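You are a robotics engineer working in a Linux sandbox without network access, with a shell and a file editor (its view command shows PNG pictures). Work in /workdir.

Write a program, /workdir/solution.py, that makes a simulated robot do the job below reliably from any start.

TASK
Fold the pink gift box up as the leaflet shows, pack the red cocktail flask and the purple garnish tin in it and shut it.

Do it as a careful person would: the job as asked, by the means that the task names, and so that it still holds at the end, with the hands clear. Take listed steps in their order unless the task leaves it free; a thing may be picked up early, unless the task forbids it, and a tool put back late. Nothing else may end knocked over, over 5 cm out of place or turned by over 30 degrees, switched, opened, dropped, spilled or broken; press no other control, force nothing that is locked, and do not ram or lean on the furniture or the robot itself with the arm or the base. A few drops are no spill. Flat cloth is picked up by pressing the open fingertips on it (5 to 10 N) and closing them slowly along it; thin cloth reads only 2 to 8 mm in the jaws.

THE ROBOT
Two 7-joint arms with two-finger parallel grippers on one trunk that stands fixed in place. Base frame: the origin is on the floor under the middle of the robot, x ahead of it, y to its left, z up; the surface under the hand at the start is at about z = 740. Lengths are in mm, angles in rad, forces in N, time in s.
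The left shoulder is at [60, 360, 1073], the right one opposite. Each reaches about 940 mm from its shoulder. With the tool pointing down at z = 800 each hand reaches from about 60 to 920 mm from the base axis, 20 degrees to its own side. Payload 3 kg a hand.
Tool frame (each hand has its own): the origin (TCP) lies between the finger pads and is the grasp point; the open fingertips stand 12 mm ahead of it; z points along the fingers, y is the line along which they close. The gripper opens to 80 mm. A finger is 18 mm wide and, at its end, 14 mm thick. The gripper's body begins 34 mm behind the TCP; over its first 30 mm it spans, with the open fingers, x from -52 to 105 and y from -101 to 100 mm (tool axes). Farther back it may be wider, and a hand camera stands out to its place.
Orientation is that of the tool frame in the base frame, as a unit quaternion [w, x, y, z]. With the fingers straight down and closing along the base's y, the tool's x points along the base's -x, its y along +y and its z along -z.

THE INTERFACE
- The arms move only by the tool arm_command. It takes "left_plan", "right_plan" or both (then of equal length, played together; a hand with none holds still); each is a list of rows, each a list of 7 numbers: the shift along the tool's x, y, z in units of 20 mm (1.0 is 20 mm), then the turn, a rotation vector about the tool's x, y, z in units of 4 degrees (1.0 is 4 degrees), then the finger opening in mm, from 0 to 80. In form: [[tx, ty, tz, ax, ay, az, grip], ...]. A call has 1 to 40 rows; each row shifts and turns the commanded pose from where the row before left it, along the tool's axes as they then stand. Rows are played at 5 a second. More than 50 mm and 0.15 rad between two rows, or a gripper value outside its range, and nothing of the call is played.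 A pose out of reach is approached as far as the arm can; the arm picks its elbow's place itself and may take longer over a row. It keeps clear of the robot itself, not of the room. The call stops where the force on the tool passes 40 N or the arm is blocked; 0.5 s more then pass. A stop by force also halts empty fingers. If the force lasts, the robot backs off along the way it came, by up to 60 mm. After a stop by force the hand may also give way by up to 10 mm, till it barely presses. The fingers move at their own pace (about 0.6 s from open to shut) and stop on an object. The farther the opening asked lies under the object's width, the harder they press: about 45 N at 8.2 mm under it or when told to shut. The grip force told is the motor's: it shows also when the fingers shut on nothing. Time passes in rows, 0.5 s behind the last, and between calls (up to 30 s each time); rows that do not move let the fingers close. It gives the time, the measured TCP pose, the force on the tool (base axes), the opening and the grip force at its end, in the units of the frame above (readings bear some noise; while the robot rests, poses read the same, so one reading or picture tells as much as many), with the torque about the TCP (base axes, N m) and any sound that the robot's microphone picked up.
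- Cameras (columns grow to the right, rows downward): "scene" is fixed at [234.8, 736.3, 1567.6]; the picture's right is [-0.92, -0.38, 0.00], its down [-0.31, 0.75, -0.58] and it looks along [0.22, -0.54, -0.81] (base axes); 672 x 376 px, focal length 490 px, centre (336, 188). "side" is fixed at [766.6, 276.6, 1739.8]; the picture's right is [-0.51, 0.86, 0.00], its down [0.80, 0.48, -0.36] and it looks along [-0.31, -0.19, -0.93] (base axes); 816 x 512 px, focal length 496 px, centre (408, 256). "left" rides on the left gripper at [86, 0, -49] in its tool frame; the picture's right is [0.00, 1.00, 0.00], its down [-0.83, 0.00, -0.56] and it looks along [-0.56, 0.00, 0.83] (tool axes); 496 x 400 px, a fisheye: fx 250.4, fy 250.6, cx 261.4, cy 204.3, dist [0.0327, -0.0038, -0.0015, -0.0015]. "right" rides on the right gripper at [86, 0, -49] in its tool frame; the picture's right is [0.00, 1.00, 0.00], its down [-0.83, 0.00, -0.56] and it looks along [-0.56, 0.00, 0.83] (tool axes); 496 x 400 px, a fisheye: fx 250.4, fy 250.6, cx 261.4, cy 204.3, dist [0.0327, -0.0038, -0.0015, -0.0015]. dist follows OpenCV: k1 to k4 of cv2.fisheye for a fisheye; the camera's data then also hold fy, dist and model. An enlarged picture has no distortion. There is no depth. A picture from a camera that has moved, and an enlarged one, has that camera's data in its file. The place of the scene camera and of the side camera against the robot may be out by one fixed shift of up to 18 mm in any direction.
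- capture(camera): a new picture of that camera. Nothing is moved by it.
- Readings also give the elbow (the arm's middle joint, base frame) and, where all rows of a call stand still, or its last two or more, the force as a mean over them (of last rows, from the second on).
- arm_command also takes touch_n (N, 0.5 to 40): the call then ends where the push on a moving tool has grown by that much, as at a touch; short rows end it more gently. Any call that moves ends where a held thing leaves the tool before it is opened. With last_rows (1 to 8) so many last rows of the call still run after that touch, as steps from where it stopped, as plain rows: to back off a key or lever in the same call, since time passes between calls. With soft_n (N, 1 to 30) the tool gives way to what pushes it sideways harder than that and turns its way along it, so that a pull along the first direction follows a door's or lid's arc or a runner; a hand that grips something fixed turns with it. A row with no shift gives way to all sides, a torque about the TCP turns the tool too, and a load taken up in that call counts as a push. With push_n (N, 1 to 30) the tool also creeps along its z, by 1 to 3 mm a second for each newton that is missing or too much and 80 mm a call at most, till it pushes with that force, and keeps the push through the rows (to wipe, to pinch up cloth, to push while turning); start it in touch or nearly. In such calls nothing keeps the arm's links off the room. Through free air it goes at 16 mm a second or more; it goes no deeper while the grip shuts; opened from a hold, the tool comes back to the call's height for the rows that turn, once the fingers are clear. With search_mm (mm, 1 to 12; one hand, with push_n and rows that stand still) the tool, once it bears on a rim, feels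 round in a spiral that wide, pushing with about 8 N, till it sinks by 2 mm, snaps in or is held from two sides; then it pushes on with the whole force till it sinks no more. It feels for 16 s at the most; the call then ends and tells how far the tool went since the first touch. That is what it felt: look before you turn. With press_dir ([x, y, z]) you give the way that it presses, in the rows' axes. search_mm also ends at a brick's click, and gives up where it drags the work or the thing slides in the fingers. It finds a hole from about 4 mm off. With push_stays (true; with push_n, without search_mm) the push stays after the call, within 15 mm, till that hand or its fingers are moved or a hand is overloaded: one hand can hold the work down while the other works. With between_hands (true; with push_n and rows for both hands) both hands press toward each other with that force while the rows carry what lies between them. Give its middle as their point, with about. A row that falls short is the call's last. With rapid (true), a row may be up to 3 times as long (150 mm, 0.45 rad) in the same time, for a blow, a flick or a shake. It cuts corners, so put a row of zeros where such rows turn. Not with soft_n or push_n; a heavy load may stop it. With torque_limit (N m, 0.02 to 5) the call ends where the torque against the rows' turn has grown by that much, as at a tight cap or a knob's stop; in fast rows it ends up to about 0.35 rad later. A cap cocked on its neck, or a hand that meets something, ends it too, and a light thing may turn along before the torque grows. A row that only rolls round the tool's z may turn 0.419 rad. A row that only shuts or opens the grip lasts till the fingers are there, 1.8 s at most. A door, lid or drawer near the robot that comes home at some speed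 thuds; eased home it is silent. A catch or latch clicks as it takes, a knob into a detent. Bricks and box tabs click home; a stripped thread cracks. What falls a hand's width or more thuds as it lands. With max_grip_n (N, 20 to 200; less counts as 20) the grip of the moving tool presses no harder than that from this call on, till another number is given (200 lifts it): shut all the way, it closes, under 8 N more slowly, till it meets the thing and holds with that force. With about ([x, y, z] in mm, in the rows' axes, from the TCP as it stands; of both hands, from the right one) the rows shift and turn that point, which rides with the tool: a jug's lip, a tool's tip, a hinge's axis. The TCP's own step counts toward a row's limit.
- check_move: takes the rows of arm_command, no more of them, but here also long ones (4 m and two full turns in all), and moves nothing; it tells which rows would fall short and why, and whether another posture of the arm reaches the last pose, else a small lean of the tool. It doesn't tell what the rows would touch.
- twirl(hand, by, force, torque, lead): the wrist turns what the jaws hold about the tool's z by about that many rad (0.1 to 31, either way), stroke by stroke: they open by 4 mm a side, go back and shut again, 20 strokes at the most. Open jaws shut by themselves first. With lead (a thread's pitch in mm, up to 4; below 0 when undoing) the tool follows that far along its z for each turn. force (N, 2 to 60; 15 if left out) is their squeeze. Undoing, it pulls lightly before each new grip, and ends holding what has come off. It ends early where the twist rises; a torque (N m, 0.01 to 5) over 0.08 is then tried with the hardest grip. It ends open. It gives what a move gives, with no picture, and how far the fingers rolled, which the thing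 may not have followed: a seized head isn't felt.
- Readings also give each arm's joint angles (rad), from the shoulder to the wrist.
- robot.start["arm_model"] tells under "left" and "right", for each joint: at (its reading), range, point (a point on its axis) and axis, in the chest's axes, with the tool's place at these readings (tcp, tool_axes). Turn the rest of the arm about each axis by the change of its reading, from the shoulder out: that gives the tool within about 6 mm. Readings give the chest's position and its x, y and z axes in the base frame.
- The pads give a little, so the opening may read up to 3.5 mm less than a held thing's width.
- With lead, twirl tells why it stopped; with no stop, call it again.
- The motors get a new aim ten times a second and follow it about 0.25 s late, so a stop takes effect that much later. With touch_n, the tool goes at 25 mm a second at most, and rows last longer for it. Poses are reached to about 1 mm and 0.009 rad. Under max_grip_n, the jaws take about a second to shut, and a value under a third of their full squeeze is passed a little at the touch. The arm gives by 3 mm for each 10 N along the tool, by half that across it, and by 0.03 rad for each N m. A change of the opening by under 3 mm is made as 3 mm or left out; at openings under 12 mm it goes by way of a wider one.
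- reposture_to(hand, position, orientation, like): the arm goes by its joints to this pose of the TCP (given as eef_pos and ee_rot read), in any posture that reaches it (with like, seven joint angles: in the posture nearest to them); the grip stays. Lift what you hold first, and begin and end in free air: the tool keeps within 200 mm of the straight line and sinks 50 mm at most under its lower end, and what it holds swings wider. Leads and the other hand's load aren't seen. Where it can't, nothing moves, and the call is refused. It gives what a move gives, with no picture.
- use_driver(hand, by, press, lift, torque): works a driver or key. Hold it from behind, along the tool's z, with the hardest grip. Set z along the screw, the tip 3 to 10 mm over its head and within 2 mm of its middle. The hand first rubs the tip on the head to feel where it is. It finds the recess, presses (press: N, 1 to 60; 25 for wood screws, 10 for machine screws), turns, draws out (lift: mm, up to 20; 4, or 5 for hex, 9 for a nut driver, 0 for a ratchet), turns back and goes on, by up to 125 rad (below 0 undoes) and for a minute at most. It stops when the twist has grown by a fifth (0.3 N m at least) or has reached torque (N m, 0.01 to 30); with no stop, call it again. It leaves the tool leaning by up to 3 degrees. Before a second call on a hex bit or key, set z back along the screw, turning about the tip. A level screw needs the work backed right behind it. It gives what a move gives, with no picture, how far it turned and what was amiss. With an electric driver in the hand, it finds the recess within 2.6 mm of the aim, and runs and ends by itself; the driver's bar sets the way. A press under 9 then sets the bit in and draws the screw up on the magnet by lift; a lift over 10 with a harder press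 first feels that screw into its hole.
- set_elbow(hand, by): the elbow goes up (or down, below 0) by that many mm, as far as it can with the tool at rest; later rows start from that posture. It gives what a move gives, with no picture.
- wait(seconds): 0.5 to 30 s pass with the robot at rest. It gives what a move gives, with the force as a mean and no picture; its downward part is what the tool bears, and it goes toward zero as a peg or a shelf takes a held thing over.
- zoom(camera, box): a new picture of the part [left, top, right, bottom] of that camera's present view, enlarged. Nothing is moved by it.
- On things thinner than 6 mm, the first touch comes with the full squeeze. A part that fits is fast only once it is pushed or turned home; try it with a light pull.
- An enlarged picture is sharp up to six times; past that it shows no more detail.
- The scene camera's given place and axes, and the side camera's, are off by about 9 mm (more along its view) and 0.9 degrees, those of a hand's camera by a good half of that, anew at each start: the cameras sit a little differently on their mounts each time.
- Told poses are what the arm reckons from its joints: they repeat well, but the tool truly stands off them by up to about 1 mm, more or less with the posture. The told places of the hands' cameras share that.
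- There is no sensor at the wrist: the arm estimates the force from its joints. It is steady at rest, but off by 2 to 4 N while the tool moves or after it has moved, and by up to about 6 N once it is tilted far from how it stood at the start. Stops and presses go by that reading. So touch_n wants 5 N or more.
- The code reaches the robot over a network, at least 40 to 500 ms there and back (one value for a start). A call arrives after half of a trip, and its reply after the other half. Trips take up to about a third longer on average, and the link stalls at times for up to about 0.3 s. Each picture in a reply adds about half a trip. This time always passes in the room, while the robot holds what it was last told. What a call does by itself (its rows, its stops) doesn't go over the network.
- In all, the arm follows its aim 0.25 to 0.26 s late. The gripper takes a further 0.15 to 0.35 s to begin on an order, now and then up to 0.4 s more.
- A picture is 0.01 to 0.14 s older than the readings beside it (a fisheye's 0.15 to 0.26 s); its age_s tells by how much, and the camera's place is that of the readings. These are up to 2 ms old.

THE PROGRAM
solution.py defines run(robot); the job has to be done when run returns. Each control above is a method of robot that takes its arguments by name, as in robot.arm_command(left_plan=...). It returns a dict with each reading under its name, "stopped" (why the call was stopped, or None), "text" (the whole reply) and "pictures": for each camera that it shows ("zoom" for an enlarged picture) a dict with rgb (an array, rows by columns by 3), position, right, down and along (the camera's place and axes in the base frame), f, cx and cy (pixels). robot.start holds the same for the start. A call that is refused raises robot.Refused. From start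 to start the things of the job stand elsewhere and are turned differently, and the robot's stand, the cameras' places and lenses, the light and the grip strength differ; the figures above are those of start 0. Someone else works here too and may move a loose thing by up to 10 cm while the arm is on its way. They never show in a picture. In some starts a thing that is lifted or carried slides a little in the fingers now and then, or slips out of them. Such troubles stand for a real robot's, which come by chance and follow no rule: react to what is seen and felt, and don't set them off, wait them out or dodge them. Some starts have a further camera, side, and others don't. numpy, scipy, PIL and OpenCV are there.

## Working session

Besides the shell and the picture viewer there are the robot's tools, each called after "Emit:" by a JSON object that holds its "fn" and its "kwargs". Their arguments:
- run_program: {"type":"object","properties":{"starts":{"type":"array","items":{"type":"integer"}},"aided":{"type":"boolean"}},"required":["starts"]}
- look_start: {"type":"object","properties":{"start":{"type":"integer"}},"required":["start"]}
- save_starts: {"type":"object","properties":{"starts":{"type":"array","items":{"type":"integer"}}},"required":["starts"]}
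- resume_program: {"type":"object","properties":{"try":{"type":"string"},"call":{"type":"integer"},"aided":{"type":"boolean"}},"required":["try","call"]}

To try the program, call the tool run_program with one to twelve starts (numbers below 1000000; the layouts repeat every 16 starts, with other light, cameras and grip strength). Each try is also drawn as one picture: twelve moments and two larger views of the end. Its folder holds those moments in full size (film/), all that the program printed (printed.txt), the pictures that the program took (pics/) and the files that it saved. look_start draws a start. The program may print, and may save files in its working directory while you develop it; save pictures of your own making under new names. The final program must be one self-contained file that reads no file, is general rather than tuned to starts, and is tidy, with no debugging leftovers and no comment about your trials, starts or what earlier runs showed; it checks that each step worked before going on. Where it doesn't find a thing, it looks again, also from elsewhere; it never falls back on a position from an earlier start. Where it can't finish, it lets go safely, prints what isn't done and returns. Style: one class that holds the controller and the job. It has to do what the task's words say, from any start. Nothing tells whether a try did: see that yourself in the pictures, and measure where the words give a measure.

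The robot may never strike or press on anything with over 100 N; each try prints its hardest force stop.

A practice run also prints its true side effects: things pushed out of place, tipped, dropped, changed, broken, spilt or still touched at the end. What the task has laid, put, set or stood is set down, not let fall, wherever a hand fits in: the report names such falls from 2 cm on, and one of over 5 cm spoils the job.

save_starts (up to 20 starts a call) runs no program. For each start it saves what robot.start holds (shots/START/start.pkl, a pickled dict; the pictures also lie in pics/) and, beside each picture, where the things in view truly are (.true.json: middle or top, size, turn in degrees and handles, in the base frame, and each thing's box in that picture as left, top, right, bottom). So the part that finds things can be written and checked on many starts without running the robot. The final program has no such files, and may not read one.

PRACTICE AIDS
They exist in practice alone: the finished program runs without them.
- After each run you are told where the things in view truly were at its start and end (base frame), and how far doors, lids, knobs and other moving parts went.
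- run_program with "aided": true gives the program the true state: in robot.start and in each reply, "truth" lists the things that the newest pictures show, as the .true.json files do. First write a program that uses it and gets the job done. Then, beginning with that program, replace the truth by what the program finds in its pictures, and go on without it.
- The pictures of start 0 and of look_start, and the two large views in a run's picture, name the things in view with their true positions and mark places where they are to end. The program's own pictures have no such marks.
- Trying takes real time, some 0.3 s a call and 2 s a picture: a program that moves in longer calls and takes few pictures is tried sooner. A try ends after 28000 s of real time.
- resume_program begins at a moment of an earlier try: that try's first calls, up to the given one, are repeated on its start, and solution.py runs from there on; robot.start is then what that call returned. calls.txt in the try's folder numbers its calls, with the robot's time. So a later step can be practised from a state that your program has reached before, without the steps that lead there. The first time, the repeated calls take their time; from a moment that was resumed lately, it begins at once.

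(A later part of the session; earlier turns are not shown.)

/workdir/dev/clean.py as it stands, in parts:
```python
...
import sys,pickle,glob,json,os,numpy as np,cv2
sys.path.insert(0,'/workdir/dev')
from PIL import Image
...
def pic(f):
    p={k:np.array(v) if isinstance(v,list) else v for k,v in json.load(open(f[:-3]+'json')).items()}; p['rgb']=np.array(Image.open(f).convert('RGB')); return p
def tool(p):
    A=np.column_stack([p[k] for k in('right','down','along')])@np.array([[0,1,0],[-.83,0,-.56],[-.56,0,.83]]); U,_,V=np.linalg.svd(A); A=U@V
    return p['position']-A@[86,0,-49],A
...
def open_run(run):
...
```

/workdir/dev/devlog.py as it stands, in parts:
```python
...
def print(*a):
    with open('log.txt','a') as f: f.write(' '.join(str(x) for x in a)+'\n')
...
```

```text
truly, at the start (base frame, mm): pink gift box middle [458.0, 306.0, 741.0], turned -176.0 degrees; red cocktail flask middle [666.0, -131.0, 749.0], turned -35.0 degrees; pink gift box inside top [458.0, 304.0, 743.0], turned -176.0 degrees; purple garnish tin middle [408.0, -93.0, 748.0], turned 162.0 degrees; pink gift box left front ear middle [553.0, 421.0, 741.0], turned to -0.0 degrees (shut 90.0, open 0.0); pink gift box front wall middle [450.0, 414.0, 741.0], turned to -0.0 degrees (shut 90.0, open 0.0); pink gift box wall top middle [448.0, 444.0, 741.0], turned to -0.0 degrees (shut 90.0, open 0.0); pink gift box inner wall middle [446.0, 473.0, 741.0], turned to -0.0 degrees (shut 90.0, open 0.0); pink gift box left side middle [561.0, 314.0, 741.0], turned to -0.0 degrees (shut 90.0, open 0.0); pink gift box right front ear middle [348.0, 406.0, 741.0], turned to -0.0 degrees (shut 90.0, open 0.0); leaflet middle [780.0, 341.0, 873.0], turned -88.0 degrees; pink gift box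 lid flap middle [481.0, -3.0, 741.0], turned to 0.0 degrees (shut 90.0, open 0.0); pink gift box right side middle [355.0, 298.0, 741.0], turned to -0.0 degrees (shut 90.0, open 0.0); pink gift box left lid wing middle [567.0, 99.0, 741.0], turned to 0.0 degrees (shut 90.0, open 0.0); pink gift box left back ear middle [569.0, 206.0, 741.0], turned to 0.0 degrees (shut 90.0, open 0.0); pink gift box back wall middle [466.0, 198.0, 741.0], turned to -0.0 degrees (shut 90.0, open 0.0)
truly, at the end (base frame, mm): pink gift box middle [451.0, 153.0, 741.0], turned -179.0 degrees; red cocktail flask middle [449.0, 170.0, 752.0], turned -89.0 degrees; pink gift box inside top [451.0, 151.0, 743.0], turned -179.0 degrees; purple garnish tin middle [452.0, 112.0, 751.0], turned 24.0 degrees; pink gift box lid flap middle [455.0, -149.0, 770.0], turned to 47.0 degrees (shut 90.0, open 0.0); pink gift box right lid wing middle [382.0, -62.0, 770.0], turned to 90.9 degrees (shut 90.0, open 0.0); pink gift box left lid wing middle [525.0, -60.0, 770.0], turned to 92.5 degrees (shut 90.0, open 0.0); pink gift box lid middle [454.0, -58.0, 750.0], turned to -2.8 degrees (shut 90.0, open 0.0); pink gift box right back ear middle [404.0, 69.0, 768.0], turned to 81.2 degrees (shut 90.0, open 0.0); pink gift box wall top middle [449.0, 231.0, 794.0], turned to 91.0 degrees (shut 90.0, open 0.0); pink gift box back wall middle [452.0, 44.0, 744.0], turned to 5.3 degrees (shut 90.0, open 0.0); pink gift box left back ear middle [499.0, 72.0, 768.0], turned to 83.1 degrees (shut 90.0, open 0.0); pink gift box front wall middle [449.0, 234.0, 768.0], turned to 89.5 degrees (shut 90.0, open 0.0); pink gift box left front ear middle [497.0, 232.0, 768.0], turned to 89.6 degrees (shut 90.0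, open 0.0); pink gift box inner wall middle [449.0, 227.0, 768.0], turned to 88.2 degrees (shut 90.0, open 0.0); red oak chip tin middle [445.0, 770.0, 763.0], turned -90.0 degrees
truly, parts that move: pink gift box left front ear turns from 90 (shut) to 0 (open) degrees: -0 at the start, -0 to 140.9 on the way, 89.6 at the end; pink gift box front wall turns from 90 (shut) to 0 (open) degrees: -0 at the start, -0.9 to 90.6 on the way, 89.5 at the end; pink gift box wall top turns from 90 (shut) to 0 (open) degrees: -0 at the start, -0.1 to 97.8 on the way, 91 at the end; pink gift box inner wall turns from 90 (shut) to 0 (open) degrees: -0 at the start, -0 to 107.5 on the way, 88.2 at the end; pink gift box left side turns from 90 (shut) to 0 (open) degrees: -0 at the start, -0 to 133.6 on the way, 89.3 at the end; pink gift box right front ear turns from 90 (shut) to 0 (open) degrees: -0 at the start, -0 to 140.4 on the way, 89.6 at the end; pink gift box lid flap turns from 90 (shut) to 0 (open) degrees: 0 at the start, 0 to 85.8 on the way, 47 at the end; pink gift box right side turns from 90 (shut) to 0 (open) degrees: -0 at the start, -0 to 126.5 on the way, 90 at the end
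raise the far side: the right hand finds no way
pack the tin: stopped in row 13 (right hand): the held thing left the tool; the commanded pose is now the measured one
shut the lid: the box does not look as it should
shut the lid: the lid hangs too low for the hand to get under it
shut the lid: the lid hangs too low for the hand to get under it
shut the lid: the lid hangs too low for the hand to get under it
Stopped: could not shut the lid. Not done: shutting the box.

start 177: the program ran to its end; ended at 1219 s after 647 calls; force stops 0; side effects: none; picture: runs/087_start177/film.png
truly, at the start (base frame, mm): pink gift box middle [545.0, 201.0, 741.0], turned -163.0 degrees; red cocktail flask middle [483.0, -146.0, 749.0], turned 141.0 degrees; pink gift box inside top [546.0, 199.0, 743.0], turned -163.0 degrees; purple garnish tin middle [730.0, -186.0, 748.0], turned -81.0 degrees; pink gift box right side middle [446.0, 172.0, 741.0], turned to -0.0 degrees (shut 90.0, open 0.0); pink gift box right front ear middle [416.0, 275.0, 741.0], turned to -0.0 degrees (shut 90.0, open 0.0); pink gift box front wall middle [515.0, 305.0, 741.0], turned to -0.0 degrees (shut 90.0, open 0.0); pink gift box wall top middle [506.0, 333.0, 741.0], turned to -0.0 degrees (shut 90.0, open 0.0); pink gift box inner wall middle [498.0, 362.0, 741.0], turned to -0.0 degrees (shut 90.0, open 0.0); pink gift box right back ear middle [477.0, 68.0, 741.0], turned to 0.0 degrees (shut 90.0, open 0.0); pink gift box lid flap middle [634.0, -96.0, 741.0], turned to 0.0 degrees (shut 90.0, open 0.0); pink gift box back wall middle [576.0, 97.0, 741.0], turned to -0.0 degrees (shut 90.0, open 0.0); pink gift box left side middle [644.0, 230.0, 741.0], turned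 to -0.0 degrees (shut 90.0, open 0.0); pink gift box left front ear middle [614.0, 333.0, 741.0], turned to -0.0 degrees (shut 90.0, open 0.0); pink gift box right lid wing middle [518.0, -31.0, 741.0], turned to 0.0 degrees (shut 90.0, open 0.0); pink gift box left back ear middle [675.0, 127.0, 741.0], turned to 0.0 degrees (shut 90.0, open 0.0)
truly, at the end (base frame, mm): pink gift box middle [502.0, 175.0, 741.0], turned -179.0 degrees; red cocktail flask middle [498.0, 195.0, 752.0], turned -89.0 degrees; pink gift box inside top [502.0, 174.0, 743.0], turned -179.0 degrees; purple garnish tin middle [501.0, 136.0, 751.0], turned -170.0 degrees; pink gift box wall top middle [500.0, 254.0, 795.0], turned to 90.3 degrees (shut 90.0, open 0.0); pink gift box right front ear middle [453.0, 253.0, 768.0], turned to 89.6 degrees (shut 90.0, open 0.0); pink gift box front wall middle [500.0, 257.0, 768.0], turned to 89.5 degrees (shut 90.0, open 0.0); pink gift box lid flap middle [500.0, 245.0, 774.0], turned to 87.7 degrees (shut 90.0, open 0.0); pink gift box inner wall middle [500.0, 250.0, 768.0], turned to 88.9 degrees (shut 90.0, open 0.0); pink gift box left front ear middle [548.0, 255.0, 768.0], turned to 89.6 degrees (shut 90.0, open 0.0); pink gift box right back ear middle [456.0, 96.0, 768.0], turned to 89.5 degrees (shut 90.0, open 0.0); pink gift box back wall middle [504.0, 93.0, 768.0], turned to 87.6 degrees (shut 90.0, open 0.0); red oak chip tin middle [495.0, 770.0, 763.0], turned -90.0 degrees; pink gift box left back ear middle [551.0, 98.0, 768.0], turned to 89.4 degrees (shut 90.0, open 0.0); pink gift box lid middle [502.0, 168.0, 795.0], turned to 91.9 degrees (shut 90.0, open 0.0); blue almond dish middle [600.0, 765.0, 754.0], turned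 -90.0 degrees
truly, parts that move: pink gift box right side turns from 90 (shut) to 0 (open) degrees: -0 at the start, -0 to 127.2 on the way, 89.8 at the end; pink gift box right front ear turns from 90 (shut) to 0 (open) degrees: -0 at the start, -0 to 142 on the way, 89.6 at the end; pink gift box front wall turns from 90 (shut) to 0 (open) degrees: -0 at the start, -1.5 to 90.5 on the way, 89.5 at the end; pink gift box wall top turns from 90 (shut) to 0 (open) degrees: -0 at the start, -0.3 to 98 on the way, 90.3 at the end; pink gift box inner wall turns from 90 (shut) to 0 (open) degrees: -0 at the start, -0.2 to 107.2 on the way, 88.9 at the end; pink gift box right back ear turns from 90 (shut) to 0 (open) degrees: 0 at the start, 0 to 139.7 on the way, 89.5 at the end; pink gift box lid flap turns from 90 (shut) to 0 (open) degrees: 0 at the start, 0 to 116.1 on the way, 87.7 at the end; pink gift box back wall turns from 90 (shut) to 0 (open) degrees: -0 at the start, -2.2 to 90.5 on the way, 87.6 at the end
The box is folded, packed and shut.

start 178: the program ran to its end; ended at 1085 s after 630 calls; force stops 0; side effects: none; picture: runs/087_start178/film.png
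truly, at the start (base frame, mm): pink gift box middle [555.0, 152.0, 741.0], turned -168.0 degrees; red cocktail flask middle [618.0, -227.0, 749.0], turned -91.0 degrees; pink gift box inside top [555.0, 150.0, 743.0], turned -168.0 degrees; purple garnish tin middle [444.0, -122.0, 748.0], turned -172.0 degrees; pink gift box wall top middle [525.0, 287.0, 741.0], turned to -0.0 degrees (shut 90.0, open 0.0); pink gift box inner wall middle [518.0, 315.0, 741.0], turned to -0.0 degrees (shut 90.0, open 0.0); pink gift box front wall middle [531.0, 258.0, 741.0], turned to -0.0 degrees (shut 90.0, open 0.0); pink gift box right front ear middle [431.0, 235.0, 741.0], turned to -0.0 degrees (shut 90.0, open 0.0); pink gift box lid flap middle [622.0, -150.0, 741.0], turned to 0.0 degrees (shut 90.0, open 0.0); pink gift box right lid wing middle [511.0, -78.0, 741.0], turned to 0.0 degrees (shut 90.0, open 0.0); pink gift box lid middle [600.0, -54.0, 741.0], turned to 0.0 degrees (shut 90.0, open 0.0); pink gift box left front ear middle [632.0, 279.0, 741.0], turned to -0.0 degrees (shut 90.0, open 0.0); pink gift box right side middle [454.0, 129.0, 741.0], turned to -0.0 degrees (shut 90.0, open 0.0); pink gift box left side middle [655.0, 174.0, 741.0], turned to -0.0 degrees (shut 90.0, open 0.0); pink gift box right back ear middle [477.0, 25.0, 741.0], turned to 0.0 degrees (shut 90.0, open 0.0); pink gift box left lid wing middle [691.0, -38.0, 741.0], turned to 0.0 degrees (shut 90.0, open 0.0)
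truly, at the end (base frame, mm): pink gift box middle [500.0, 181.0, 741.0], turned -179.0 degrees; red cocktail flask middle [498.0, 201.0, 752.0], turned -90.0 degrees; pink gift box inside top [500.0, 179.0, 743.0], turned -179.0 degrees; purple garnish tin middle [501.0, 144.0, 751.0], turned 97.0 degrees; pink gift box wall top middle [499.0, 259.0, 795.0], turned to 90.5 degrees (shut 90.0, open 0.0); red oak chip tin middle [495.0, 720.0, 763.0], turned -90.0 degrees; pink gift box right front ear middle [452.0, 259.0, 768.0], turned to 89.6 degrees (shut 90.0, open 0.0); pink gift box front wall middle [499.0, 263.0, 768.0], turned to 89.5 degrees (shut 90.0, open 0.0); pink gift box lid flap middle [499.0, 251.0, 777.0], turned to 88.7 degrees (shut 90.0, open 0.0); pink gift box inner wall middle [499.0, 256.0, 768.0], turned to 88.7 degrees (shut 90.0, open 0.0); pink gift box left front ear middle [546.0, 260.0, 768.0], turned to 89.6 degrees (shut 90.0, open 0.0); pink gift box right back ear middle [454.0, 102.0, 768.0], turned to 89.5 degrees (shut 90.0, open 0.0); pink gift box back wall middle [501.0, 98.0, 768.0], turned to 87.5 degrees (shut 90.0, open 0.0); blue almond dish middle [600.0, 715.0, 754.0], turned -90.0 degrees; pink gift box left back ear middle [549.0, 103.0, 768.0], turned to 89.4 degrees (shut 90.0, open 0.0); pink gift box lid middle [500.0, 174.0, 797.0], turned to 90.7 degrees (shut 90.0, open 0.0)
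truly, parts that move: pink gift box wall top turns from 90 (shut) to 0 (open) degrees: -0 at the start, -0.1 to 98 on the way, 90.5 at the end; pink gift box inner wall turns from 90 (shut) to 0 (open) degrees: -0 at the start, -0 to 108.8 on the way, 88.7 at the end; pink gift box front wall turns from 90 (shut) to 0 (open) degrees: -0 at the start, -1.5 to 90.5 on the way, 89.5 at the end; pink gift box right front ear turns from 90 (shut) to 0 (open) degrees: -0 at the start, -0 to 135.3 on the way, 89.6 at the end; pink gift box lid flap turns from 90 (shut) to 0 (open) degrees: 0 at the start, 0 to 115.5 on the way, 88.7 at the end; pink gift box right lid wing turns from 90 (shut) to 0 (open) degrees: 0 at the start, -0.1 to 154.8 on the way, 91.4 at the end; pink gift box lid turns from 90 (shut) to 0 (open) degrees: 0 at the start, -1.2 to 90.7 on the way, 90.7 at the end; pink gift box left front ear turns from 90 (shut) to 0 (open) degrees: -0 at the start, -0 to 141.4 on the way, 89.6 at the end
The box is folded, packed and shut.

start 179: the program ran to its end; ended at 984 s after 655 calls; force stops 0; side effects: none; picture: runs/087_start179/film.png
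truly, at the start (base frame, mm): pink gift box middle [649.0, 300.0, 741.0], turned 17.0 degrees; red cocktail flask middle [631.0, -22.0, 749.0], turned 77.0 degrees; pink gift box inside top [649.0, 301.0, 743.0], turned 17.0 degrees; purple garnish tin middle [865.0, 46.0, 748.0], turned 150.0 degrees; pink gift box left back ear middle [519.0, 372.0, 741.0], turned to 0.0 degrees (shut 90.0, open 0.0); pink gift box left lid wing middle [497.0, 477.0, 741.0], turned to 0.0 degrees (shut 90.0, open 0.0); pink gift box left side middle [551.0, 269.0, 741.0], turned to -0.0 degrees (shut 90.0, open 0.0); pink gift box back wall middle [617.0, 403.0, 741.0], turned to -0.0 degrees (shut 90.0, open 0.0); pink gift box lid middle [586.0, 501.0, 741.0], turned to 0.0 degrees (shut 90.0, open 0.0); pink gift box left front ear middle [583.0, 166.0, 741.0], turned to -0.0 degrees (shut 90.0, open 0.0); pink gift box lid flap middle [557.0, 595.0, 741.0], turned to 0.0 degrees (shut 90.0, open 0.0); pink gift box right back ear middle [715.0, 433.0, 741.0], turned to 0.0 degrees (shut 90.0, open 0.0); pink gift box right lid wing middle [673.0, 532.0, 741.0], turned to 0.0 degrees (shut 90.0, open 0.0); pink gift box front wall middle [682.0, 196.0, 741.0], turned to -0.0 degrees (shut 90.0, open 0.0); pink gift box right side middle [748.0, 331.0, 741.0], turned to -0.0 degrees (shut 90.0, open 0.0); pink gift box wall top middle [690.0, 168.0, 741.0], turned to -0.0 degrees (shut 90.0, open 0.0)
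truly, at the end (base frame, mm): pink gift box middle [549.0, 205.0, 741.0], turned -177.0 degrees; red cocktail flask middle [544.0, 227.0, 752.0], turned 93.0 degrees; pink gift box inside top [549.0, 204.0, 743.0], turned -177.0 degrees; purple garnish tin middle [548.0, 172.0, 751.0], turned 63.0 degrees; pink gift box wall top middle [545.0, 284.0, 795.0], turned to 89.8 degrees (shut 90.0, open 0.0); pink gift box right front ear middle [498.0, 281.0, 768.0], turned to 89.6 degrees (shut 90.0, open 0.0); pink gift box front wall middle [545.0, 287.0, 768.0], turned to 89.5 degrees (shut 90.0, open 0.0); pink gift box lid flap middle [545.0, 275.0, 774.0], turned to 87.9 degrees (shut 90.0, open 0.0); pink gift box inner wall middle [545.0, 280.0, 768.0], turned to 89.4 degrees (shut 90.0, open 0.0); pink gift box left front ear middle [592.0, 286.0, 768.0], turned to 89.6 degrees (shut 90.0, open 0.0); pink gift box lid middle [549.0, 198.0, 795.0], turned to 91.8 degrees (shut 90.0, open 0.0); pink gift box right lid wing middle [477.0, 198.0, 775.0], turned to 90.1 degrees (shut 90.0, open 0.0); pink gift box right side middle [473.0, 201.0, 768.0], turned to 90.1 degrees (shut 90.0, open 0.0); pink gift box right back ear middle [506.0, 125.0, 768.0], turned to 89.5 degrees (shut 90.0, open 0.0); pink gift box back wall middle [553.0, 123.0, 768.0], turned to 87.6 degrees (shut 90.0, open 0.0); pink gift box left lid wing middle [620.0, 205.0, 775.0], turned to 92.3 degrees (shut 90.0, open 0.0)
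truly, parts that move: pink gift box left back ear turns from 90 (shut) to 0 (open) degrees: 0 at the start, 0 to 140.5 on the way, 89.4 at the end; pink gift box left lid wing turns from 90 (shut) to 0 (open) degrees: 0 at the start, 0 to 154.7 on the way, 92.3 at the end; pink gift box left side turns from 90 (shut) to 0 (open) degrees: -0 at the start, -0 to 126 on the way, 89.2 at the end; pink gift box back wall turns from 90 (shut) to 0 (open) degrees: -0 at the start, -2.2 to 90.5 on the way, 87.6 at the end; pink gift box lid turns from 90 (shut) to 0 (open) degrees: 0 at the start, -1.3 to 91.8 on the way, 91.8 at the end; pink gift box left front ear turns from 90 (shut) to 0 (open) degrees: -0 at the start, -0 to 138.9 on the way, 89.6 at the end; pink gift box lid flap turns from 90 (shut) to 0 (open) degrees: 0 at the start, 0 to 114.2 on the way, 87.9 at the end; pink gift box right back ear turns from 90 (shut) to 0 (open) degrees: 0 at the start, -0.3 to 141.5 on the way, 89.5 at the end
The box is folded, packed and shut.
```

View /workdir/runs/087_start176/film.png

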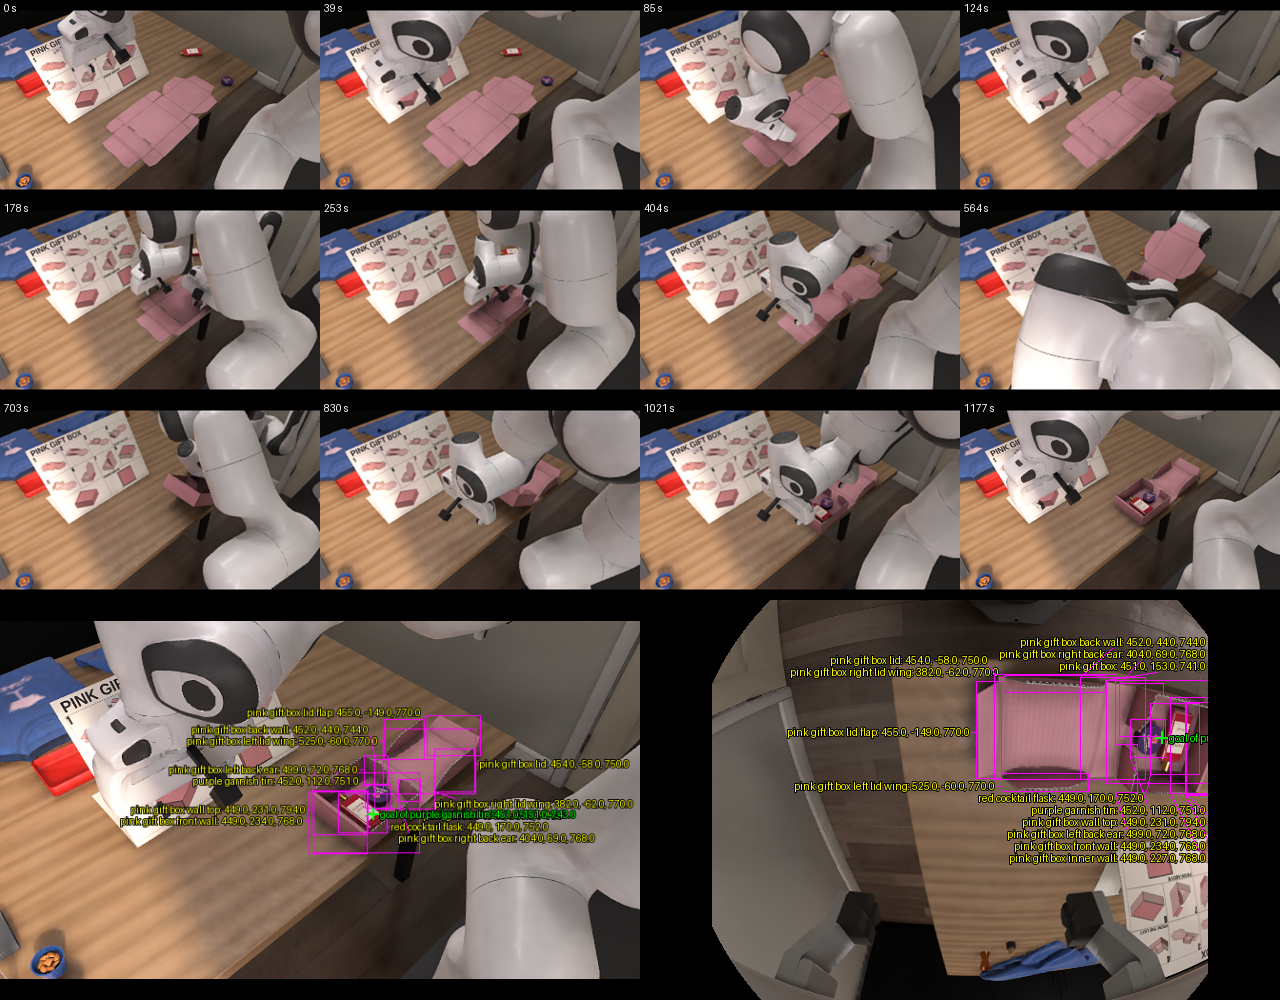

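```bash
cd /workdir; sed -n 590,708p runs/087_start176/calls.txt | awk '{printf "%s %s %s; ", $1,$2,$4}'; echo; ls runs/087_start176/pics | grep png | tail -40 | tr '\n' ' '; sed -n 1198,1372p solution.py
```

```text
590 1004.1 arm_command; 591 1007.6 arm_command; 592 1009.1 arm_command; 593 1011.0 arm_command; 594 1012.5 arm_command; 595 1014.0 arm_command; 596 1014.3 capture; 597 1015.6 reposture_to; 598 1016.5 reposture_to; 599 1017.4 reposture_to; 600 1018.4 reposture_to; 601 1019.3 reposture_to; 602 1020.2 reposture_to; 603 1021.1 reposture_to; 604 1021.3 check_move; 605 1025.2 arm_command; 606 1025.5 check_move; 607 1025.7 check_move; 608 1028.8 arm_command; 609 1029.0 capture; 610 1030.5 arm_command; 611 1032.0 arm_command; 612 1032.2 check_move; 613 1034.8 arm_command; 614 1035.7 arm_command; 615 1037.2 arm_command; 616 1038.5 arm_command; 617 1039.9 reposture_to; 618 1040.1 check_move; 619 1043.4 arm_command; 620 1043.7 capture; 621 1046.3 reposture_to; 622 1046.6 check_move; 623 1048.9 arm_command; 624 1049.1 capture; 625 1050.8 reposture_to; 626 1051.0 check_move; 627 1053.3 arm_command; 628 1054.6 reposture_to; 629 1054.8 check_move; 630 1059.0 arm_command; 631 1060.7 arm_command; 632 1060.9 capture; 633 1061.2 capture; 634 1066.0 check_move; 635 1070.0 arm_command; 636 1070.2 capture; 637 1070.8 check_move; 638 1074.7 arm_command; 639 1074.9 capture; 640 1076.4 arm_command; 641 1078.0 arm_command; 642 1079.1 arm_command; 643 1080.2 arm_command; 644 1080.4 capture; 645 1080.8 capture; 646 1082.9 arm_command; 647 1084.4 arm_command; 648 1085.9 arm_command; 649 1086.2 check_move; 650 1090.1 arm_command; 651 1091.5 reposture_to; 652 1091.7 check_move; 653 1095.7 arm_command; 654 1097.4 arm_command; 655 1097.6 capture; 656 1097.9 capture; 657 1100.7 check_move;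 658 1104.7 arm_command; 659 1104.9 capture; 660 1106.5 reposture_to; 661 1106.7 check_move; 662 1110.6 arm_command; 663 1110.8 capture; 664 1112.3 arm_command; 665 1114.0 arm_command; 666 1115.2 arm_command; 667 1116.3 arm_command; 668 1116.5 capture; 669 1116.9 capture; 670 1119.1 arm_command; 671 1120.6 arm_command; 672 1122.1 arm_command; 673 1122.3 check_move; 674 1126.2 arm_command; 675 1127.7 reposture_to; 676 1128.0 check_move; 677 1131.9 arm_command; 678 1133.6 arm_command; 679 1133.8 capture; 680 1134.2 capture; 681 1137.8 reposture_to; 682 1138.0 check_move; 683 1141.9 arm_command; 684 1142.2 capture; 685 1143.7 reposture_to; 686 1143.9 check_move; 687 1147.9 arm_command; 688 1148.1 capture; 689 1149.5 arm_command; 690 1151.0 arm_command; 691 1152.2 arm_command; 692 1153.3 arm_command; 693 1153.5 capture; 694 1153.8 capture; 695 1155.8 arm_command; 696 1157.4 arm_command; 697 1159.0 arm_command; 698 1159.2 check_move; 699 1163.1 arm_command; 700 1164.6 reposture_to; 701 1164.8 check_move; 702 1168.8 arm_command; 703 1170.6 arm_command; 704 1170.8 capture; 705 1171.1 capture; 706 1174.7 reposture_to; 707 1174.9 check_move; 708 1177.0 arm_command; 
575_right.png 577_left.png 581_right.png 585_right.png 599_left.png 600_right.png 601_right.png 606_left.png 607_right.png 612_right.png 614_right.png 627_right.png 632_left.png 636_right.png 639_right.png 645_left.png 652_right.png 666_left.png 677_left.png 681_right.png 689_left.png 690_right.png 693_right.png 696_left.png 702_right.png 703_right.png 713_left.png 714_right.png 717_right.png 721_left.png 726_right.png 727_right.png 738_left.png 739_right.png 743_right.png 747_left.png 752_right.png 753_right.png 763_left.png 764_right.png     def raise_back(self):
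        """Tip the box forward, set the fingertips behind the back wall and stand it up as the box comes down.

        A push on the lid would bend the lid's own crease instead. The wall lags
        behind the fingers until its crease gives, so meanwhile the hand slants
        further to keep its palm off the lid.
        """
        def held(pitch):
            return self.pitched((place + UP * 4 * ramp(pitch, 0, 6), axes), END_U, pitch)

        def behind(angle, radius, slant=37):
            u, z = [-END_U, CREASE_Z] + radius * unit(180 - angle) + CARD_HALF * unit(270 - angle)
            return self.tool((u, -20, z), 180, angle - 90 - slant, spot=(-PAD_HALF, 0, TIP))
        self.release()
        self.rock(False)
        self.square_up()
        self.clamp('left', (0, 0, 5))
        place, axes = self.aim['left']
        angles = np.linspace(self.state['back'] - 3, 93, 36)
        pitches = np.interp(angles, (48, 92), (PITCH, 0))
        slants = np.interp(angles, (0, 50, 68, 93), (37, 63, 63, 38))
        right = [self.pitched(behind(angle, 46, slant), END_U, pitch)
                 for angle, slant, pitch in zip(angles, slants, pitches)]
        tipping = [held(pitch) for pitch in np.linspace(0, pitches[0], 16)]
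        clear = [self.tool((-345, -20, 170), 180, lean) for lean in (-25, -75)]
        self.travel('right', clear[0])
        self.move('right', clear[1:])
        try:
            self.move('left', tipping, rest=1)
            seen = self.fit([self.capture('right')], {**self.state, 'pitch': pitches[0]})
            if seen is None or abs(seen['pitch'] - pitches[0]) > 6:
                raise RuntimeError('the box has slipped in the fingers')
            self.move('right', right[:1], step=15, rest=1, touch_n=12)
            self.play({'left': [held(pitch) for pitch in pitches], 'right': right}, rest=1)
        except RuntimeError:    # out from under the lid first; then the box is set down, if it is still held
            self.move('right', clear[::-1], step=15)
            reached = cdist([self.aim['left'][0]], [pose[0] for pose in tipping]).argmin()
            if self.width('left') > 1.2:
                with suppress(RuntimeError):
                    self.move('left', tipping[reached::-1], touch_n=10)
            raise
        self.dwell(25)
        way = [behind(*pose) for pose in ((78, 85), (65, 120), (55, 155), (45, 200))]
        self.move('right', way + clear[::-1], step=15)
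        self.state['back'] = 42.0
        self.release()
        self.look('right', 'back')

    def hold_lid(self, v, opening):
        """The left hand holds the lid flat on the table; the right one is ready at its end."""
        self.release()
        if not self.state['tipped'] and self.state['back'] < BALANCE + 5:
            self.raise_back()
        self.square_up()
        self.rock(True)
        self.look('right', end=True)
        self.press('left', (-195, v), 180, 35, opening)
        self.state['lid'] = 0.0
        self.observe('right')

    def crease_wing(self, sv):
        """Bend a wing of the lid so far that it stays upright."""
        self.hold_lid(-45 * sv, 0)
        detour = [self.tool((-370, -121, 140), 90)] if sv < 0 else []     # round the left arm
        self.move('right', detour, rest=1)
        with self.elbow_low('right') if sv < 0 else nullcontext():
            self.fold('right', part('wing', sv), (-240, sv * WING_V), (0, sv), (1, 0), 90, WING, 24, 158, 16, 29)
            self.move('right', detour, rest=1)
        self.release()
        self.look('right', part('wing', 1), part('wing', -1), end=True)

    def crease_flap(self):
        self.hold_lid(0, 60)
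        self.fold('right', 'flap', (FLAP_U, 0), (-1, 0), (0, 1), 180, FLAP, 50, 90, 3)
        self.release()
        self.look('right', 'flap', end=True)

    def seat_front(self):
        """Press the inner wall down again, as handling the box lets it ride up in its slots."""
        self.press('left', (76, 0), 90, 0, 0, level=WALL + CREASE_Z + CARD_HALF)
        self.release()

    # ------------------------------------------------------------ shutting

    def lid_slope(self):
        """How far the lid stands open."""
        return 180 - self.state['back'] - self.state['lid']

    def on_lid(self, slope, rear=None, lean=25.0):
        """Pose with one finger on the lid at this slope and, if given, the other one at u = rear."""
        closing, normal = unit(lean), unit(90 + slope)
        hinge = np.array([-81.0, WALL + CREASE_Z]) + CARD_HALF * normal
        if rear is None:
            point = hinge + 138 * unit(slope) - (80 + PAD_THICK) * closing
        else:
            point = rear, hinge[1] + max(-(rear - hinge[0] + span * closing[0]) * normal[0] / normal[1]
                                         - span * closing[1] for span in (80, 80 + PAD_THICK))
        return self.along_u(*point, -lean, -40)

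    def bring_lid_over(self):
        """Push the lid up from behind and over the box, while the left hand holds the box."""
        def behind(slope, opening):
            bent = (rest - slope) * (0.08 if lid < 15 else 0.45)    # a crease that was bent before gives more
            hinge = np.array([-END_U, CREASE_Z]) + WALL * unit(max(90, slope + lid + bent))
            lean = -np.clip(slope - flap - 42, 25, 68)              # so that the flap stays clear of the palm
            if slope > 98:
                point = hinge + (LID + CARD_HALF) * unit(slope) - 12 * unit(79 - lean)
            else:
                point = hinge + 138 * unit(slope) + CARD_HALF * unit(90 + slope)
            return *self.along_u(*point, lean, opening / 2 + PAD_THICK), opening
        self.square_up()
        self.clamp('left')
        self.observe('right', *COVER)
        lid, flap, rest = self.state['lid'], self.state['flap'], self.lid_slope()
        if rest > LOWEST_LID - 2:
            raise RuntimeError('the lid hangs too low for the hand to get under it')
        way = [behind(slope, 80 * (1 - ramp(slope, 84, 98)))
               for slope in np.linspace(min(rest + 5, LOWEST_LID), 68, int((rest - 60) / 6) + 2)]
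        place, axes, opening = way[0]
        self.travel('right', (place - axes[:, 2] * 70, axes), opening, lowest=280)
        self.move('right', way, step=12, rest=1)
        self.state.update(back=90.0, lid=22.0)
        self.holder = None
        place, axes = self.pose('left')[0], self.aim['left'][1]
        self.move('left', [(place, axes)])
        self.grip('left', 30)
        self.move('left', [(place - axes[:, 2] * 35, axes), (*self.tool((220, 20, 130), 0, 25), 80)])

    def lower_lid(self):
        """Bring the lid down, wings inside, until its flap is just above the front wall."""
        if self.lid_slope() > 62:
            self.bring_lid_over()
        else:
            self.travel('left', self.tool((220, 20, 130), 0, 25))
            self.travel('right', self.on_lid(max(self.lid_slope() + 10, 30), -97))
        slopes = [a for a in (55, 50, 45, 38, 30, 24) if a < max(self.lid_slope() + 10, 30)]
        self.move('right', [self.on_lid(a, -97) for a in slopes], step=8, rest=1)
        self.move('right', [self.on_lid(20, rear, 27.5) for rear in (-92, -82.9)], step=4, rest=1)
        self.state.update(back=90.0, lid=69.0)

    def tuck_flap(self):
        """Lower the lid further while one finger steers its flap in behind the front wall."""
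        def tip_at(u, z):
            return self.tool((u, 0, z), 0, 25, spot=(-PAD_HALF, 0, TIP))

        def on_flap(angle, radius, gap=0.0):
            crease = np.array([-END_U, WALL + CREASE_Z]) + LID * unit(20)
            return tip_at(*(crease + radius * unit(20 - angle) + (CARD_HALF + gap) * unit(110 - angle)))
        self.observe('left', 'lid')
        if not 60 < self.state['lid'] < 80:
            raise RuntimeError('the lid has not come down')
        self.aim['left'] = self.pose('left')
        self.move('left', [(*on_flap(25, 34, 22), 0), on_flap(40, 34, 4)], step=15)
        self.move('left', [on_flap(*pose) for pose in ((60, 36), (75, 35), (95, 34), (113, 33))], step=5, rest=1)
        unloaded = self.force('right')[2]
        for slope, u, z in ((16, 61, 72), (12, 64, 68), (9, 69, 66)):
            self.play({'right': [self.on_lid(slope, -82.9, slope + 7.5)], 'left': [tip_at(u, z)]},
                      step=4, turn=0.03, rest=1)
        self.move('left', [self.tool((100, 0, 80), 0, 25), self.tool((160, 0, 120), 0, 25)], step=12)
        return self.force('right')[2] - unloaded < 12

    def shut_lid(self):
        """Shut the lid and hold it down until the card has settled."""
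        ajar = self.lid_slope() < 14
        if ajar:
            self.travel('right', self.on_lid(20, -88, 27.5))
        else:
            self.lower_lid()
        if ajar or self.tuck_flap():
            self.move('right', [self.on_lid(a, -82.9, a + 7.5) for a in (9, 5, 2, 0.5)], step=3, turn=0.02, rest=1)
            self.dwell(8)
        place, axes = self.aim['right']
        self.move('right', [(place + self.axes @ shift, axes) for shift in ((-5, 0, 10), (-20, 0, 100))], step=8)
        self.state.update(back=89.0, lid=91.0, flap=88.0)
        self.look('right', 'back', 'lid')
```

```bash
cd /workdir && cat > /tmp/seq.py <<'EOF'
import sys; sys.path.insert(0,'/workdir/dev')
from clean import *
s,F,view=open_run('087_start176')
T={int(l.split()[0]):float(l.split()[1]) for l in open('/workdir/runs/087_start176/calls.txt')}
ims=[]
for c,f in F.items():
    if 500<=c<=645:
        p=pic(f); pos,A=tool(p); print(c,T[c],os.path.basename(f),pos.round(),A[:,0].round(2),A[:,2].round(2))
        im=np.ascontiguousarray(p['rgb'][...,::-1]); im=cv2.resize(im,None,fx=.62,fy=.62); cv2.putText(im,f'{c} {T[c]:.0f}s {f.split("_")[-1][0]}',(4,16),0,.55,(0,255,255),2); ims.append(im)
while len(ims)%5: ims.append(0*ims[0])
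cv2.imwrite('/tmp/seq.png',np.vstack([np.hstack(ims[i:i+5]) for i in range(0,len(ims),5)]))
EOF
python3 /tmp/seq.py; sed -n 505,596p runs/087_start176/calls.txt | awk '{printf "%s %s %s; ", $1,$2,$4}'
```

```text
500 883.6 554_left.png [415. 361. 891.] [-0.  1. -0.] [-0. -0. -1.]
505 889.1 559_right.png [ 661. -140.  862.] [-0.6 -0.8 -0. ] [ 0.  0. -1.]
508 891.6 562_right.png [ 662. -138.  791.] [-0.6 -0.8 -0. ] [ 0.  0. -1.]
514 901.9 568_left.png [415. 361. 891.] [-0.  1. -0.] [-0. -0. -1.]
521 912.8 575_right.png [433. 170. 882.] [-1. -0. -0.] [ 0.  0. -1.]
523 913.3 577_left.png [415. 361. 891.] [-0.  1. -0.] [-0. -0. -1.]
527 918.6 581_right.png [ 575. -223.  861.] [-1.  -0.3 -0. ] [ 0.  0. -1.]
530 921.1 585_right.png [ 575. -223.  791.] [-1.  -0.3  0. ] [-0.  0. -1.]
544 942.0 599_left.png [ 441.  399. 1039.] [-1. -0. -0.] [ 0.  0. -1.]
545 942.3 600_right.png [ 440. -172. 1041.] [-1. -0. -0.] [ 0.  0. -1.]
546 943.0 601_right.png [ 440. -172. 1041.] [-1. -0. -0.] [ 0.  0. -1.]
551 947.9 606_left.png [ 441.  399. 1039.] [-1.  0. -0.] [ 0. -0. -1.]
552 948.2 607_right.png [ 440. -172. 1041.] [-1. -0. -0.] [ 0.  0. -1.]
557 954.6 612_right.png [578. -90. 858.] [0.2 0.7 0.7] [ 0.2  0.7 -0.7]
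559 956.9 614_right.png [578. -91. 788.] [0.2 0.7 0.7] [ 0.2  0.7 -0.7]
571 974.2 627_right.png [ 592. -135.  858.] [0.2 0.7 0.7] [ 0.2  0.7 -0.7]
576 981.1 632_left.png [414. 360. 891.] [-0.1  1.   0. ] [ 0.  0. -1.]
580 987.9 636_right.png [ 593. -129.  861.] [-1.  -0.3 -0. ] [ 0.  0. -1.]
583 990.4 639_right.png [ 595. -131.  792.] [-1.  -0.3 -0. ] [ 0.  0. -1.]
589 1002.9 645_left.png [414. 360. 891.] [-0.1  1.   0. ] [ 0.  0. -1.]
596 1014.3 652_right.png [436. 140. 881.] [-0.3  1.  -0. ] [-0. -0. -1.]
609 1029.0 666_left.png [358. 177. 849.] [-0.  1. -0.] [-0. -0. -1.]
620 1043.7 677_left.png [430. 359. 891.] [-0.  1. -0.] [ 0. -0. -1.]
624 1049.1 681_right.png [ 381.  -50. 1012.] [-1.  0. -0.] [ 0. -0. -1.]
632 1060.9 689_left.png [ 440.  399. 1038.] [-1.  0. -0.] [ 0.  0. -1.]
633 1061.2 690_right.png [ 440. -171. 1041.] [-1. -0. -0.] [ 0. -0. -1.]
636 1070.2 693_right.png [431. -50. 893.] [ 0. -1. -0.] [-0.  0. -1.]
639 1074.9 696_left.png [373. 230. 834.] [-0.   0.9 -0.5] [ 0.  -0.5 -0.9]
644 1080.4 702_right.png [431. -50. 893.] [ 0. -1. -0.] [-0.  0. -1.]
645 1080.8 703_right.png [431. -50. 893.] [ 0. -1. -0.] [-0.  0. -1.]
505 889.1 capture; 506 889.5 check_move; 507 891.4 arm_command; 508 891.6 capture; 509 893.6 arm_command; 510 895.1 arm_command; 511 896.3 arm_command; 512 896.5 check_move; 513 901.7 arm_command; 514 901.9 capture; 515 903.0 arm_command; 516 906.5 arm_command; 517 908.0 arm_command; 518 909.5 arm_command; 519 911.0 arm_command; 520 912.5 arm_command; 521 912.8 capture; 522 913.1 check_move; 523 913.3 capture; 524 913.7 check_move; 525 913.9 check_move; 526 918.4 arm_command; 527 918.6 capture; 528 919.0 check_move; 529 920.9 arm_command; 530 921.1 capture; 531 923.2 arm_command; 532 924.7 arm_command; 533 925.8 arm_command; 534 926.0 check_move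; 535 929.0 arm_command; 536 930.5 reposture_to; 537 931.7 reposture_to; 538 931.9 check_move; 539 934.8 arm_command; 540 935.9 reposture_to; 541 936.1 check_move; 542 940.1 arm_command; 543 941.8 arm_command; 544 942.0 capture; 545 942.3 capture; 546 943.0 capture; 547 943.4 check_move; 548 945.5 arm_command; 549 945.8 check_move; 550 947.5 arm_command; 551 947.9 capture; 552 948.2 capture; 553 948.8 check_move; 554 949.0 check_move; 555 949.3 check_move; 556 954.4 arm_command; 557 954.6 capture; 558 956.7 arm_command; 559 956.9 capture; 560 959.0 arm_command; 561 960.5 arm_command; 562 961.6 arm_command; 563 961.9 check_move; 564 966.1 arm_command; 565 967.1 arm_command; 566 968.5 arm_command; 567 970.0 arm_command; 568 971.5 arm_command; 569 972.9 arm_command; 570 974.0 arm_command; 571 974.2 capture; 572 974.5 check_move; 573 976.6 arm_command; 574 976.8 check_move; 575 980.7 arm_command; 576 981.1 capture; 577 981.5 check_move; 578 981.8 check_move; 579 987.7 arm_command; 580 987.9 capture; 581 988.3 check_move; 582 990.2 arm_command; 583 990.4 capture; 584 992.5 arm_command; 585 994.0 arm_command; 586 995.1 arm_command; 587 995.4 check_move; 588 1002.7 arm_command; 589 1002.9 capture; 590 1004.1 arm_command; 591 1007.6 arm_command; 592 1009.1 arm_command; 593 1011.0 arm_command; 594 1012.5 arm_command; 595 1014.0 arm_command; 596 1014.3 capture; 
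```

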